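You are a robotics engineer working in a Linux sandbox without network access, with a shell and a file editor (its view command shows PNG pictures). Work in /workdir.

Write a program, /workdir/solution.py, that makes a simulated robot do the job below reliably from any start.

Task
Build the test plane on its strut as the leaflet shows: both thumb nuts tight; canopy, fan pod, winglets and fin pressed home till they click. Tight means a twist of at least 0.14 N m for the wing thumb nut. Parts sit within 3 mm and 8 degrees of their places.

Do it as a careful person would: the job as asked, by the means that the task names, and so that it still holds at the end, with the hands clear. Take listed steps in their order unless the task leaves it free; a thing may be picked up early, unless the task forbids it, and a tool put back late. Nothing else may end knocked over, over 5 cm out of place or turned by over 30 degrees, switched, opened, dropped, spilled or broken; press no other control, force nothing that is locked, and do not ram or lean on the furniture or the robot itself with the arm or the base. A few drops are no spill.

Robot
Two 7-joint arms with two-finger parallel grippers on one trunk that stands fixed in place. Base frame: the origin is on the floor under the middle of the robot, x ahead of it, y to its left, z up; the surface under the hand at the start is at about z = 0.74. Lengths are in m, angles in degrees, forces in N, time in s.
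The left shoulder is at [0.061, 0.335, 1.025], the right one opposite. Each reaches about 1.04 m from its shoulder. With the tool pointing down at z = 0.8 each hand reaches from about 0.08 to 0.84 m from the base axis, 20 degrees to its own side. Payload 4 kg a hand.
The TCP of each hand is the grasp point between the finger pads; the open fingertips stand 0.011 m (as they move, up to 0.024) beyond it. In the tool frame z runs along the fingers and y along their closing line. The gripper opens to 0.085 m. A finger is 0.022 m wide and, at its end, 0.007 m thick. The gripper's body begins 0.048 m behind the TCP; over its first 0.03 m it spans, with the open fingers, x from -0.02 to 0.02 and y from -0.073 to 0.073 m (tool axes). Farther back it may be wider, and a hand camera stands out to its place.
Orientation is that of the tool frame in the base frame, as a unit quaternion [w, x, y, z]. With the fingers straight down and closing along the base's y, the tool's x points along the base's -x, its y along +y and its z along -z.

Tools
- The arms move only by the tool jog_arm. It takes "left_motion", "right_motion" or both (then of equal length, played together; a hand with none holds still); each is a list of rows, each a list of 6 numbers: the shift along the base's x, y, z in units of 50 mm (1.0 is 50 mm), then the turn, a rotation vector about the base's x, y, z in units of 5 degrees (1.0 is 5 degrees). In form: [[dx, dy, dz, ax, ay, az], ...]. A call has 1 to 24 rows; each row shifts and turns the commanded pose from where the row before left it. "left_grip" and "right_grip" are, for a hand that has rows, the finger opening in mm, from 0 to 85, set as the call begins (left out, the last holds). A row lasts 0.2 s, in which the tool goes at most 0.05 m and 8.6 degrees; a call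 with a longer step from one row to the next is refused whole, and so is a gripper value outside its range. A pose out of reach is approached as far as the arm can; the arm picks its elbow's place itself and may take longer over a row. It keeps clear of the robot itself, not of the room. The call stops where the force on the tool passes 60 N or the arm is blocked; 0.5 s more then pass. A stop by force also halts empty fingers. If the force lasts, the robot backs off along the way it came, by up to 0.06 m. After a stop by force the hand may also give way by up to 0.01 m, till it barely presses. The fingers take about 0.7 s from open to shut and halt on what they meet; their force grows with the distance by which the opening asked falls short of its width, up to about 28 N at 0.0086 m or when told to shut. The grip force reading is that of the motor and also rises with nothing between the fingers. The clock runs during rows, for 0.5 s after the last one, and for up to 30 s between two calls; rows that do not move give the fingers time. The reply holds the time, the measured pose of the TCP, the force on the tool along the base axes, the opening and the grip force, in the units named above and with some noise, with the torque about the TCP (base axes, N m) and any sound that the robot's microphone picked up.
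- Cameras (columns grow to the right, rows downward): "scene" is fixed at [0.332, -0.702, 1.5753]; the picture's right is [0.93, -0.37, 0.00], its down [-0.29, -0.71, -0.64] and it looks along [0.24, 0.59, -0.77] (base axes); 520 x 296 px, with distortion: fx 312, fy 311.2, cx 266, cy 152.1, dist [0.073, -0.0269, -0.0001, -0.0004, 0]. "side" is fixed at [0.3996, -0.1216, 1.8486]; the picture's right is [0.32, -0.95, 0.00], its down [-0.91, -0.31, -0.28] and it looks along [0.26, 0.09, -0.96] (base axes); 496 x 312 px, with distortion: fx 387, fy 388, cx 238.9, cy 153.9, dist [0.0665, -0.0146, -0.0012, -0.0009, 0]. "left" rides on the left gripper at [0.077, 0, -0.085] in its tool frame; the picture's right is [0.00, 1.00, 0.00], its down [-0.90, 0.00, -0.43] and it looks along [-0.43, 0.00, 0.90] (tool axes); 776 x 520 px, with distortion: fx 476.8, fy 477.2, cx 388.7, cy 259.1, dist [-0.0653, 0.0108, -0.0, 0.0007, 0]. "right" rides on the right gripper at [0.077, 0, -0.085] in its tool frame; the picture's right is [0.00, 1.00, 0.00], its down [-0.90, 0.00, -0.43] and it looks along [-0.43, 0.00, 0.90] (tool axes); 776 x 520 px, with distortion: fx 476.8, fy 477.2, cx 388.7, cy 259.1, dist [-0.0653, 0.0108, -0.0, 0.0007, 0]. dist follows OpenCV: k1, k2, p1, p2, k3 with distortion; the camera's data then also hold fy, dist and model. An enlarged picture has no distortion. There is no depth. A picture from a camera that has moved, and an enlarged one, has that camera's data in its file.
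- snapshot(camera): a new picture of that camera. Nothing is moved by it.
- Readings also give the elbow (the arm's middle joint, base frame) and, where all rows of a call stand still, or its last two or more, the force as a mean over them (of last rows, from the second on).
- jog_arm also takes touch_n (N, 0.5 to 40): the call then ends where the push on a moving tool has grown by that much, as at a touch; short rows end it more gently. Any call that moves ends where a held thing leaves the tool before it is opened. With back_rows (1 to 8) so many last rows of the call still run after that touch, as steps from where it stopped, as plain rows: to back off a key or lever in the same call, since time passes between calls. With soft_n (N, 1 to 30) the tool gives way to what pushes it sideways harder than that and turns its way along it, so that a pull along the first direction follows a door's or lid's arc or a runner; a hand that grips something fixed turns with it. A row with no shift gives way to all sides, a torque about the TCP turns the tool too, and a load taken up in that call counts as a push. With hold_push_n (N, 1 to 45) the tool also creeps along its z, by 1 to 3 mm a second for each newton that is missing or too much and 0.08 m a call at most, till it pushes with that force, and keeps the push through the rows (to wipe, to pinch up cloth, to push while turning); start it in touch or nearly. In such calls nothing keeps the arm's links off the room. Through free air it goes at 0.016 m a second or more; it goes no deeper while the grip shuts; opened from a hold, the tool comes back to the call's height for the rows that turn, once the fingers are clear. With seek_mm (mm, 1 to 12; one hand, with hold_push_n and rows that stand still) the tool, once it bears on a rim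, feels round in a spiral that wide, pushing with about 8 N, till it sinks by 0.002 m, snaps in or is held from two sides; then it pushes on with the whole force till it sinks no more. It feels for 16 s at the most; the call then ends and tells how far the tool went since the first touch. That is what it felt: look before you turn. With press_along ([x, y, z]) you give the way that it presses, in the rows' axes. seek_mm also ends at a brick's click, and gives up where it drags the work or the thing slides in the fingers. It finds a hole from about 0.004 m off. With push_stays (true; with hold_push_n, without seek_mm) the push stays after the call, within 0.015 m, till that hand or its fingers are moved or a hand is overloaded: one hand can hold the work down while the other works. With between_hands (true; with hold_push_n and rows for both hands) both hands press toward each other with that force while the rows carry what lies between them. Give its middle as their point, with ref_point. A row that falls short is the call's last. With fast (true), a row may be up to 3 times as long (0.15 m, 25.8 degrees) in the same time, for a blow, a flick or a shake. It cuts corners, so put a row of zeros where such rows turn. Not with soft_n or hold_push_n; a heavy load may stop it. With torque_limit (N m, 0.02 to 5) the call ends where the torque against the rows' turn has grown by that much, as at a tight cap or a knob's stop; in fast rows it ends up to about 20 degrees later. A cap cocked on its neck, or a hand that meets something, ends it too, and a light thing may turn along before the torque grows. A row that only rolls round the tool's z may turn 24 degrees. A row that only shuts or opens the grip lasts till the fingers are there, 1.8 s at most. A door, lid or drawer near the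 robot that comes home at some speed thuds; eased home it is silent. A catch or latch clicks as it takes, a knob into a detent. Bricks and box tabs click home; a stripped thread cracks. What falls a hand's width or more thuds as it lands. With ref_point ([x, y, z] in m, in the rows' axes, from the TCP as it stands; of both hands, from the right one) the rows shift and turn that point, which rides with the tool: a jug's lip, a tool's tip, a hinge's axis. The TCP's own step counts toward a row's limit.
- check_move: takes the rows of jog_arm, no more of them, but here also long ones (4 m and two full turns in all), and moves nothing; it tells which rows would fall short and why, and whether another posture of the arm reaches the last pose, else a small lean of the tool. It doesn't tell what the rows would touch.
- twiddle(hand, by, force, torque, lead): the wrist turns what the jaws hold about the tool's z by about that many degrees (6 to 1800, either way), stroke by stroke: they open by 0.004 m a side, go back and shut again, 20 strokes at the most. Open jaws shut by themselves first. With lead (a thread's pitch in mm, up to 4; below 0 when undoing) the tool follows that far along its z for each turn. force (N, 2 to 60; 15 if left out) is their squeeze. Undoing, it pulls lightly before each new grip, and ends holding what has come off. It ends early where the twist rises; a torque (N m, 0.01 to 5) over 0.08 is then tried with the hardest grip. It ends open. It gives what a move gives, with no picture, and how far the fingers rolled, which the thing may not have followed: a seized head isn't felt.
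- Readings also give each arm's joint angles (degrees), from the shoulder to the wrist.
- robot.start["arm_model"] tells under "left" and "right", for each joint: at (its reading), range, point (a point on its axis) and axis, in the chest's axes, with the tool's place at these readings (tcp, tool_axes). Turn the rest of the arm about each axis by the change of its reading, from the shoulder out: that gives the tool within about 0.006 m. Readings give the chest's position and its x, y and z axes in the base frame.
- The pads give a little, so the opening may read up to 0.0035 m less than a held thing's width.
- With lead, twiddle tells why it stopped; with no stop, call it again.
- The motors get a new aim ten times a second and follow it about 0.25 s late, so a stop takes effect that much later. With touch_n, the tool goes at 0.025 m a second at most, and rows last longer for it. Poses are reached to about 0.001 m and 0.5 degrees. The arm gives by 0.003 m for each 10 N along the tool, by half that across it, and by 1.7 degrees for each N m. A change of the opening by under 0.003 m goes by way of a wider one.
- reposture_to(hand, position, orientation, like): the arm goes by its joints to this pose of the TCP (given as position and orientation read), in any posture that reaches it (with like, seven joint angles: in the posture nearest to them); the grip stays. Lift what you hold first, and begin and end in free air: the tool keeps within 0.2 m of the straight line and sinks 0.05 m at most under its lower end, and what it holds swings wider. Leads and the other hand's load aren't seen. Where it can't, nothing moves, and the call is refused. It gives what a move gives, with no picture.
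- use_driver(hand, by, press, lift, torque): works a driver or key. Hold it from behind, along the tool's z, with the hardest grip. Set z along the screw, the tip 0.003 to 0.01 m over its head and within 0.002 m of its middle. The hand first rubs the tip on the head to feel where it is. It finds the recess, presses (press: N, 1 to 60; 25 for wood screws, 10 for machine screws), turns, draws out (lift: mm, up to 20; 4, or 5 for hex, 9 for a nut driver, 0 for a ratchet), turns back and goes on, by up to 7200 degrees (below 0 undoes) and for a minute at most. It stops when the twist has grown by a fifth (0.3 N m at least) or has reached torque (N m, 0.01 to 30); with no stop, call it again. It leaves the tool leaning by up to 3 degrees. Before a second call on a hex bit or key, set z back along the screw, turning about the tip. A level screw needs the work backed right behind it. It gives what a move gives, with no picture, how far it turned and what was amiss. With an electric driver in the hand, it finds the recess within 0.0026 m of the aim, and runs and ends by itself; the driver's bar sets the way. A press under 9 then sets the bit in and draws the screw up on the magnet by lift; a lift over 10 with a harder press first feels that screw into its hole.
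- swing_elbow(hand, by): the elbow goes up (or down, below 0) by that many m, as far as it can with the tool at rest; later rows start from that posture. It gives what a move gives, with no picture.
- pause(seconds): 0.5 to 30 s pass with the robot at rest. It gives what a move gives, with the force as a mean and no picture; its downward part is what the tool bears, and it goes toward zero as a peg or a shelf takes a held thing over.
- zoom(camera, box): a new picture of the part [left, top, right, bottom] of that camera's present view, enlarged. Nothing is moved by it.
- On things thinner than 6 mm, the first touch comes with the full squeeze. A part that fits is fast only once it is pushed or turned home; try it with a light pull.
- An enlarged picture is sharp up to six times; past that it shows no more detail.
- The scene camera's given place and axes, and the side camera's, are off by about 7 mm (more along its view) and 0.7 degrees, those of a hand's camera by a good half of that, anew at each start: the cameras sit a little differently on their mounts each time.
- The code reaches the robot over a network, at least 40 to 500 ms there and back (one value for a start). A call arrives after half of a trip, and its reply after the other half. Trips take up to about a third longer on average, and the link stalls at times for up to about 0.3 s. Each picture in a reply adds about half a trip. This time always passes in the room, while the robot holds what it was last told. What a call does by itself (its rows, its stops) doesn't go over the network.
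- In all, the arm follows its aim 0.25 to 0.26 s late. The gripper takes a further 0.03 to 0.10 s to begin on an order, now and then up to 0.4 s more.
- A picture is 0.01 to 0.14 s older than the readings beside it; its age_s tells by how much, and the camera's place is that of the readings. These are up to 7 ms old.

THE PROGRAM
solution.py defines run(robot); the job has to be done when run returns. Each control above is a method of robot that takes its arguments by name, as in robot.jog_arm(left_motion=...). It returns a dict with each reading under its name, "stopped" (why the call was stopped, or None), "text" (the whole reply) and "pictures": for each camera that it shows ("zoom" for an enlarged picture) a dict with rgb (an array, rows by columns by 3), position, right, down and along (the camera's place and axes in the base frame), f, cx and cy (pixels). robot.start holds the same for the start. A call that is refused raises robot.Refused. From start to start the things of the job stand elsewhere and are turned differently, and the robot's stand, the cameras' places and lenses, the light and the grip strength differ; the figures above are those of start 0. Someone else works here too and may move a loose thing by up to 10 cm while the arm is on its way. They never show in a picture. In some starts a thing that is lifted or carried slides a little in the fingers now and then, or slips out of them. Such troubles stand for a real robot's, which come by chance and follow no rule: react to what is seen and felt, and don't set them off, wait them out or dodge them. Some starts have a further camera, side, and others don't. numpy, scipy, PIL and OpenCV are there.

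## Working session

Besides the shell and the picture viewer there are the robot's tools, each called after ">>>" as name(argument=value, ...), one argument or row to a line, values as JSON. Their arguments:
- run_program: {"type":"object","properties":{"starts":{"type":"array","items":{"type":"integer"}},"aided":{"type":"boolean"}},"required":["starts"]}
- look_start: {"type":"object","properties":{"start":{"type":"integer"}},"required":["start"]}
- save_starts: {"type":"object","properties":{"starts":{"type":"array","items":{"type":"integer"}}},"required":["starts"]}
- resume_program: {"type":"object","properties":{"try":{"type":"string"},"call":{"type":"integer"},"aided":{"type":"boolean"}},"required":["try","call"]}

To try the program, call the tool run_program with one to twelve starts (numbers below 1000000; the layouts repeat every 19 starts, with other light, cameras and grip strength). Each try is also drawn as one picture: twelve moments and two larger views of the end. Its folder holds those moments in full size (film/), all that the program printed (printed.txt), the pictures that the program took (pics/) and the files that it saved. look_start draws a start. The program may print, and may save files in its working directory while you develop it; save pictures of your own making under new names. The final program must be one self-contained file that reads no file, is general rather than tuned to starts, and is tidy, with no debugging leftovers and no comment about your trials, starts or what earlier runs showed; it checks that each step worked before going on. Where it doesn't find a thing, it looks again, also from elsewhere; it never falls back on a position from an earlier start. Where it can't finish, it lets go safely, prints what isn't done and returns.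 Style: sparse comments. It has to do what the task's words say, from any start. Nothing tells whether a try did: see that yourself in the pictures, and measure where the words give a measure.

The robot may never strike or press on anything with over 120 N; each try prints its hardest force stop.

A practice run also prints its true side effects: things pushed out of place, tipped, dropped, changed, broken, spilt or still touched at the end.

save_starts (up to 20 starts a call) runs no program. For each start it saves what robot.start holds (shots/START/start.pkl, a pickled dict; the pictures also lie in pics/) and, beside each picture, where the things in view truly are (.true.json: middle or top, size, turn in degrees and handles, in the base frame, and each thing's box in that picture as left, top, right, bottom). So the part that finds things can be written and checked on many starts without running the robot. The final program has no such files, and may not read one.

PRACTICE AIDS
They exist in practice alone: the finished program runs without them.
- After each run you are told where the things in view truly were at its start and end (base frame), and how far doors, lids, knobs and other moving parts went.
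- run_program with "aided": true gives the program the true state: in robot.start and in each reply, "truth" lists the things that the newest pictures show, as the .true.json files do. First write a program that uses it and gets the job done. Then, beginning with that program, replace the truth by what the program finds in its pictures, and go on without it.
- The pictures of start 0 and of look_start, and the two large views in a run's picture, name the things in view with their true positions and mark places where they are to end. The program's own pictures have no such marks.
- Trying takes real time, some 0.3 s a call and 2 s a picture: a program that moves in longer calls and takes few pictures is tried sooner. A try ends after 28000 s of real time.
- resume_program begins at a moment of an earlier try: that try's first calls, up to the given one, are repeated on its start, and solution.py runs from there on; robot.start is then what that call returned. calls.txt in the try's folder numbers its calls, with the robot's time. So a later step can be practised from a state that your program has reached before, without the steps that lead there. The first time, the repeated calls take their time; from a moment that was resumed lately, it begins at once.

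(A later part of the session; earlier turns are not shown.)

View /workdir/pics/m.png

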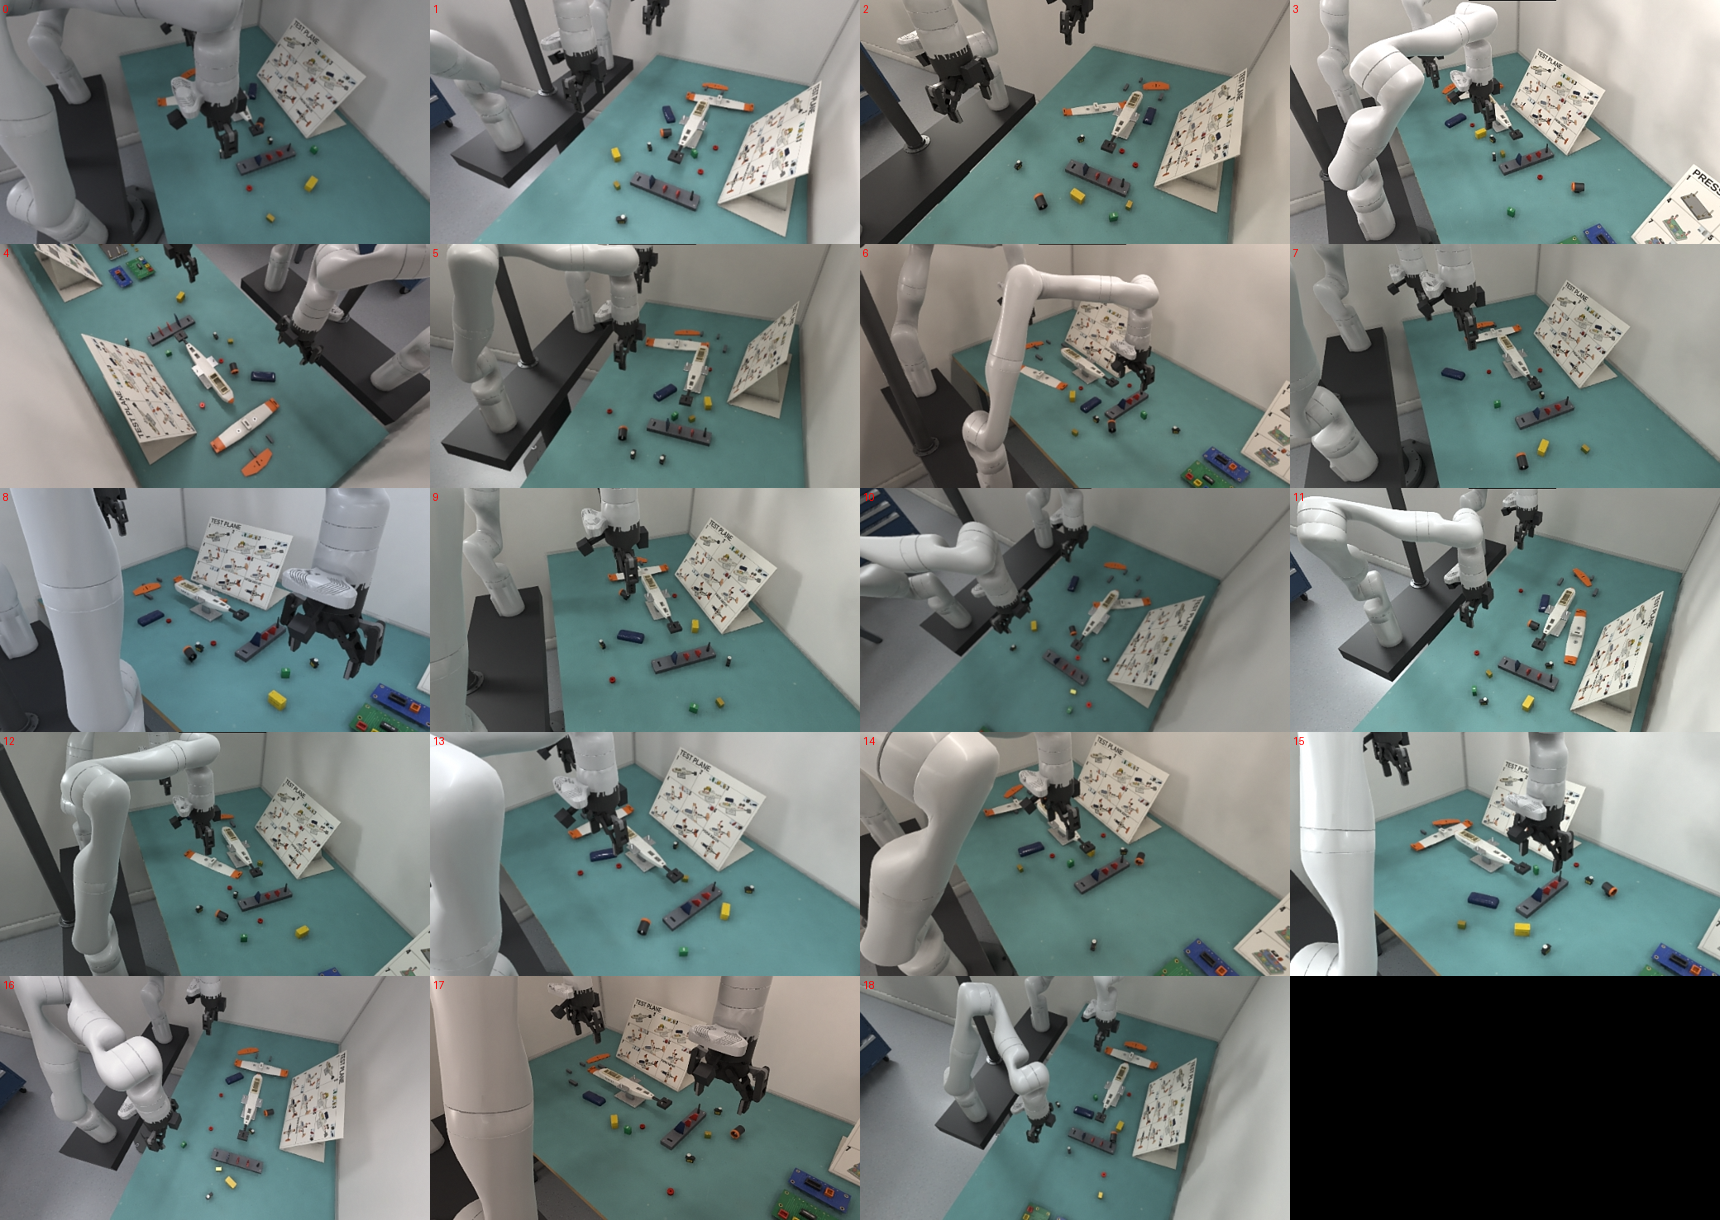

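View /workdir/runs/045_start119/film.png

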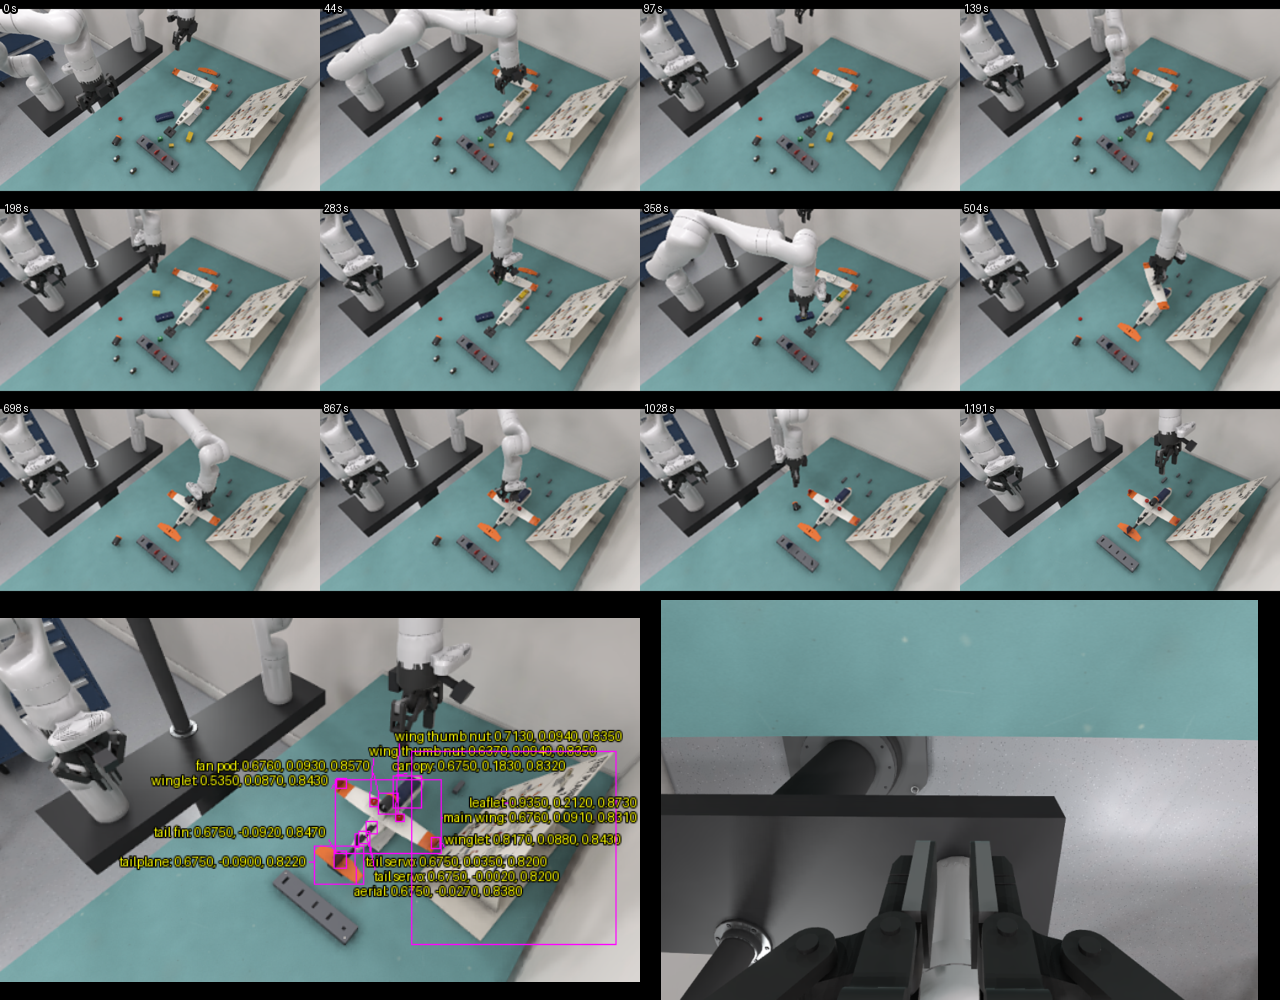

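```bash
cd /workdir && ls && cat src/d_hand.py && cat lg.sh mk.sh
```

```text
_all.py
allplan.sh
allplan.txt
b2.py
bench.py
colours.pkl
creep.py
dbg.py
dbg_plan.py
dev.py
e1.py
e10.py
e11.py
e12.py
e13.py
e2.py
e3.py
e4.py
e5.py
e6.py
e7.py
e8.py
e9.py
ed.py
exp_drag.py
exp_lib.py
exp_lib2.py
exp_wrist.py
f1.pkl
f1.py
f2.pkl
f2.py
f3.py
f4.py
f5.py
g1.py
g2.py
g3.py
h1.py
h2.py
h3.py
h4.py
h5.py
h6.py
h7.py
k1.py
k2.py
k3.py
l1.py
l2.py
lay.py
lg.sh
mk.sh
mont.py
old
only_tail.py
party.py
pics
q1.py
q2.py
q3.py
r1.py
r2.py
r3.py
r4.py
r5.py
real_plan.py
runs
shots
show.py
sim_mov.py
sim_plan.py
sim_rec.py
solution.py
src
start0
t1.py
t10.py
t11.py
t12.py
t13.py
t2.py
t3.py
t4.py
t5.py
t6.py
t7.py
t8.py
t9.py
tab.py
unused.py
v1.py
v2.py


# ------------------------------------------------------------------ motion

class Trouble(Exception):
    """A step did not work; it may be tried again."""


class Dropped(Trouble):
    """The part has left the fingers."""


STILL = [0.0] * 6
TRAVEL_Z, STEEPEST = 0.97, 72


def rows_between(A, B, speed):
    shift, spin = B[:3, 3] - A[:3, 3], rotvec(B[:3, :3] @ A[:3, :3].T)
    if norm(shift) < 1e-5 and norm(spin) < 0.01:
        return []
    n = int(np.ceil(max(norm(shift) / speed, norm(spin) / 8.4)))
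    return [[float(v) for v in np.r_[shift / n / 0.05, spin / n / 5]]] * n


def nearest_on(path, point):
    spots = [a + unit(b - a) * np.clip((point - a) @ unit(b - a), 0, norm(b - a)) for a, b in zip(path, path[1:])]
    return min(spots, key=lambda spot: norm(spot - point))


def flipped(wrist):
    """The other set of wrist angles that gives the same turn."""
    return (wrist * [1, -1, 1] + [0, 180, 0]) % 360 - 180


class Ear:
    """Counts the catches that have clicked and not popped open again."""

    def __init__(self):
        self.clicks = 0

    def listen(self, reply):
        for line in reply["text"].splitlines():
            if line.startswith("heard: "):
                self.clicks += line.count("snap") - line.count("pop")
        return reply


class Hand:
    """One arm with its gripper and camera. `aim` is the tool's commanded pose, `load` the width of what it holds."""
    UPPER, FORE, WRIST = 0.4210, 0.3145, 0.3095

    def __init__(self, robot, side, start, ear):
        self.robot, self.side, self.ear = robot, side, ear
        model = start["arm_model"][side]
        joints = apply(pose(start["chest position"], np.array(start["chest axes"]).T), model["point"])
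        self.mirror = -np.sign(model["axis"][0][2])
        self.shoulder = np.r_[joints[0, :2], joints[1, 2]]
        self.home = pose(self.shoulder + [0.24, 0, 0.03], UPRIGHT)
        self.mount, self.offset = np.eye(4), np.zeros(3)
        self.lens = View(start["pictures"][side], self.mount)
        self.failed, self.load = [], 0
        self.take(robot.start)
        self.aim, self.aim_known = self.at, False

    def arm(self, T):
        """From the shoulder to the wrist, for one pose or many."""
        return T[..., :3, 3] - self.WRIST * T[..., :3, 2] - self.shoulder

    def spare(self, T):
        """By how much the arm could stretch further."""
        return self.UPPER + self.FORE - norm(self.arm(T))

    def posture(self, T):
        """The joint angles with the elbow up, and whether the wrist is then bent the usual way."""
        x, y, z = np.moveaxis(self.arm(T), -1, 0)
        a, b = self.UPPER, self.FORE
        c = np.clip(np.sqrt(x * x + y * y + z * z), 0.25, a + b - 1e-6)
        pan = np.arctan2(y, x)
        lean = np.arccos(np.clip(z / c, -1, 1)) - np.arccos((a * a + c * c - b * b) / (2 * a * c))
        bend = np.pi - np.arccos((a * a + b * b - c * c) / (2 * a * b))
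        forearm = Rotation.from_euler("zy", np.c_[np.ravel(-pan), np.ravel(-lean - bend)]).as_matrix()
        M = forearm.reshape(T.shape[:-2] + (3, 3)) @ T[..., :3, :3]
        wrist = np.degrees(np.stack([np.arctan2(M[..., 1, 2], M[..., 0, 2]), np.arccos(np.clip(M[..., 2, 2], -1, 1)),
                                     np.arctan2(-M[..., 2, 1], M[..., 2, 0])], -1))
        usual = np.all(np.abs(wrist - [0, 62.5, 0]) < [110, 50.5, 145], -1) & (c > 0.3) & (self.spare(T) > 0)
        keep = usual | (np.abs(wrist).max(-1) <= np.abs(flipped(wrist)).max(-1))
        wrist = np.where(keep[..., None], wrist, flipped(wrist))
        joints = np.concatenate([np.degrees(np.stack([-pan, lean, 0 * pan, bend], -1)), wrist], -1)
        return joints * np.resize([self.mirror, 1], 7), usual

    def within_reach(self, T, spare=6 * MM):
        """The pose, drawn towards the shoulder as far as the arm's length demands."""
        arm, T = self.arm(T), T.copy()
        room = np.sqrt(np.maximum((self.UPPER + self.FORE - spare) ** 2 - arm[..., 2] ** 2, 0))
        T[..., :2, 3] += arm[..., :2] * np.minimum(room / norm(arm[..., :2]) - 1, 0)[..., None]
        return T

    def overhead(self, T):
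        T = T.copy()
        T[..., 2, 3] = np.maximum(T[..., 2, 3], TRAVEL_Z)
        return self.within_reach(T, 20 * MM)

    def strain(self, T):
        """What it costs the arm to work at a pose: more where it has failed before, infinite where it cannot."""
        spare, arm, tilt = self.spare(T), self.arm(T), np.degrees(np.arccos(np.clip(-T[..., 2, 2], -1, 1)))
        inwards = -np.sign(self.shoulder[1]) * np.degrees(np.arctan2(arm[..., 1], arm[..., 0]))
        joints, usual = self.posture(np.array([T, self.overhead(T)]))
        able = (spare > 7 * MM) & (tilt < STEEPEST) & (inwards > -70) & (inwards < 58)
        able &= np.all(np.abs(joints[..., 3:]) < [138, 150, 113, 150], (0, -1))
        cost = tilt / 50 + 15 * np.maximum(0.025 - spare, 0) + np.maximum(inwards - 35, 0) / 100 + 1.5 * ~usual.all(0)
        for F in self.failed:
            cost += (norm((T - F)[..., :3, 3]) < 0.09) & (np.einsum("...ij,ij", T[..., :3, :3], F[:3, :3]) > 2.94)
        return np.where(able, cost, np.inf)

    def take(self, reply):
        self.reply = reply
        w, x, y, z = reply[self.side + "_orientation"]
        self.at = pose(reply[self.side + "_position"] - self.offset, Rotation.from_quat([x, y, z, w]).as_matrix())
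        self.opening = reply[self.side + "_grip_width"] / MM
        self.joints = np.array(reply[self.side + "_joint angles"])
        self.force = np.array(reply[self.side + "_ft_force"])
        return reply

    def call(self, control, **arguments):
        try:
            return self.take(self.ear.listen(getattr(self.robot, control)(**arguments)))
        except self.robot.Refused as error:
            self.aim, self.aim_known = self.at, False
            raise Trouble(f"the {self.side} arm refuses: {error}") from error

    def jog(self, rows, grip=None, **options):
        for i in range(0, len(rows), 24):
            options[self.side + "_motion"] = rows[i:i + 24]
            if grip is not None:
                options[self.side + "_grip"], self.load = float(np.clip(grip, 0, 85)), 0
            if self.call("jog_arm", **options)["stopped"]:
                break

    def follow(self, legs, grip=None, rest=1, **options):
        """Goes through (pose, step length) pairs on straight lines; tells whether it got to the last."""
        poses = [self.aim] + [T for T, _ in legs]
        rows = [row for A, (B, speed) in zip(poses, legs) for row in rows_between(A, B, speed)]
        self.jog(rows + [STILL] * max(rest, not rows), grip, **options)
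        distance, turning = apart(self.at, poses[-1])
        if "on the row's line" in self.reply["text"]:
            self.aim = pose(nearest_on([T[:3, 3] for T in poses], self.at[:3, 3]), self.at[:3, :3])
        elif self.reply["stopped"] or "out of reach" in self.reply["text"]:
            self.aim, self.aim_known = self.at, False
        else:
            self.aim = poses[-1].copy()
            if norm(self.force) < 3:
                self.aim[:3, :3] = turn(rotvec(self.at[:3, :3] @ self.aim[:3, :3].T), 0.3) @ self.aim[:3, :3]
        return not self.reply["stopped"] and distance < 7 * MM and turning < 2.5

    def line(self, T, speed=25 * MM, **options):
        return self.follow([(T, speed)], **options)

    def home_in(self, T, tolerance):
        """Every move ends a little off its aim, so small ones follow until one ends close enough."""
        for _ in range(4):
            if apart(self.at, T)[0] > tolerance:
                self.line(shifted(self.aim, 0.6 * (T - self.at)[:3, 3]), 2 * MM, rest=0)

    def grip(self, opening):
        self.jog([STILL], opening)

    def shut(self):
        self.jog([STILL] * 3, 0)
        self.load = self.opening

    def check_load(self):
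        if self.opening < max(1.5, self.load / 2 - 3) or "left the tool" in (self.reply["stopped"] or ""):
            raise Dropped("a part slipped out of the fingers")

    def push(self, direction, force, **options):
        self.jog([STILL] * 6, hold_push_n=force, press_along=direction.tolist(), **options)
        self.aim, self.aim_known = self.at, False

    def roll(self, degrees, grip, **options):
        """Sets the fingers, then turns the tool about its own axis; tells whether it got all the way."""
        n = int(abs(degrees) / 23) + 1
        self.jog([STILL] * 2 + [STILL[:3] + (self.aim[:3, 2] * degrees / n / 5).tolist()] * n, grip, **options)
        self.aim = self.at if self.reply["stopped"] else self.aim @ pose(R=turn(EZ, degrees))
        return not self.reply["stopped"]

    def twist(self, torque):
        """Gives what is between the fingers up to a quarter turn; tells whether it met the torque."""
        reply = self.call("twiddle", hand=self.side, by=90, lead=THREAD_PITCH / MM, torque=torque)
        self.aim, self.aim_known = self.at, False
        return "torque asked" in reply["text"]

    def reposture(self, T):
        x, y, z, w = Rotation.from_matrix(T[:3, :3]).as_quat()
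        goal = dict(hand=self.side, position=(T[:3, 3] + self.offset).tolist(), orientation=[w, x, y, z])
        joints = self.posture(T)[0]
        try:
            self.call("reposture_to", like=joints.tolist(), **goal)
        except Trouble:
            self.call("reposture_to", like=[*joints[:4].tolist(), *flipped(joints[4:]).tolist()], **goal)
        self.aim_known = not self.reply["stopped"]
        self.aim = T if self.aim_known else self.at

    def crossing(self, A, B):
        """Poses from A to B, turning the way round that keeps the last joint within its range. The tool's lean
        turns along, so that a load stays level, if the wrist allows."""
        first, last = (rotvec(swing(-EZ, T[:3, 2])) for T in (A, B))
        start, end = (heading(turn(lean, -1) @ T[:3, 0]) for lean, T in ((first, A), (last, B)))
        before, after = self.posture(np.array([A, B]))[0]
        expected = heading(self.arm(B)) - heading(self.arm(A)) - self.mirror * (after - before)[6]
        yaw = end - start + 360 * np.round((expected - end + start) / 360)
        for along in (yaw, 0):
            change = turn(EZ, -along) @ last - first
            n = int(np.ceil(max(1, norm(B[:3, 3] - A[:3, 3]) / 0.044, np.hypot(yaw, norm(change)) / 8)))
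            route = []
            for u in np.arange(1, n + 1) / n:
                R = turn(turn(EZ, u * along) @ (first + u * change), 1) @ turn(EZ, start + u * yaw) @ UPRIGHT
                route.append(self.within_reach(pose(A[:3, 3] + u * (B - A)[:3, 3], R)))
            if self.posture(np.array(route))[1].all():
                break
        return route

    def travel(self, way_in, way_out=(), grip=None):
        """Leaves by one list of poses, crosses at the travelling height and comes in by another."""
        start, end = self.overhead(([self.aim] + list(way_out))[-1]), self.overhead(way_in[0])
        straight = self.posture(np.array([start, end]))[1].all() and self.joints[5] > 0
        legs = [(T, 15 * MM) for T in way_out] + [(start, 35 * MM)]
        arrived = self.follow(legs + [(T, 48 * MM) for T in self.crossing(start, end) if straight], grip, rest=0)
        if self.reply["stopped"] or self.at[2, 3] < TRAVEL_Z - 0.05:
            self.failed.append(way_in[-1])
            raise Trouble(f"the {self.side} hand was stopped on its way")
        if not (straight and arrived and self.aim_known and abs(self.joints[2]) < 18):
            self.reposture(end)
        if apart(end, way_in[-1])[0] > 0.1 * MM and not self.follow([(T, 30 * MM) for T in way_in]):
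            self.failed.append(way_in[-1])
            raise Trouble(f"the {self.side} hand does not get there")

    def carry(self, way_in, way_out=()):
        try:
            self.travel(way_in, way_out)
        finally:
            self.check_load()

    def picture(self, target=None, radius=0.0):
        """A view of the hand's camera, enlarged around the target if there is one."""
        if target is None:
            reply, name = self.robot.snapshot(camera=self.side), self.side
        else:
            lens = self.lens
            lens.stated = self.at @ CAMERA_IN_TOOL
            share = radius * lens.f[0] / norm(target - lens.T[:3, 3]) / (lens.size[1] / 2)
            half = lens.size / 2 * np.clip(share, 0.25, 1)
            centre = np.clip(lens.project(target), half, lens.size - half)
            frame = [int(v) for v in np.r_[centre - half, centre + half]]
            reply, name = self.robot.zoom(camera=self.side, box=frame), "zoom"
        view = View(self.ear.listen(reply)["pictures"][name], self.mount)
        view.stated = shifted(view.stated, -self.offset)
        view.blockers = [(gripper(round(self.opening), False), self.at)]
        return view

    def viewpoint(self, target, distance, yaw, lean):
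        """A pose from which the camera looks at the target, leaning outwards as far as needed."""
        outwards = unit(cross(target - self.shoulder, EZ))
        for more in range(0, 61, 5):
            R = turn(outwards, more) @ turn(EZ, yaw) @ UPRIGHT @ turn(EY, lean)
            T = pose(target - R @ apply(CAMERA_IN_TOOL, EZ * distance), R)
            usual = self.posture(np.array([T, self.overhead(T)]))[1].all()
            if usual and self.spare(T) > 0.03 and self.strain(T) < np.inf:
                return T
        return None
#!/bin/bash
date; for d in runs/$1_*; do echo $d; grep -n '!! T\|!! N\|!! C\|!! R\|!! t\|PRESS\|FOUND\|DRAG\|TOP' $d/log.txt | cut -c1-165; grep -n '!! step' $d/log.txt | grep -v 'slipped\|missed\|has moved\|otherwise\|not home\|not go into'; done
#!/bin/bash
# mk.sh [RESUME expr] [STOP_AT expr] [extra files]
cd /workdir; r=${1:-None}; s=${2:-None}; shift; shift; (cat src/*.py dbg.py; echo "RESUME=$r; STOP_AT=$s"; cat /dev/null "$@") > solution.py; python3 -c "import solution"; python3 -m pyflakes solution.py 2>/dev/null | head; date
```

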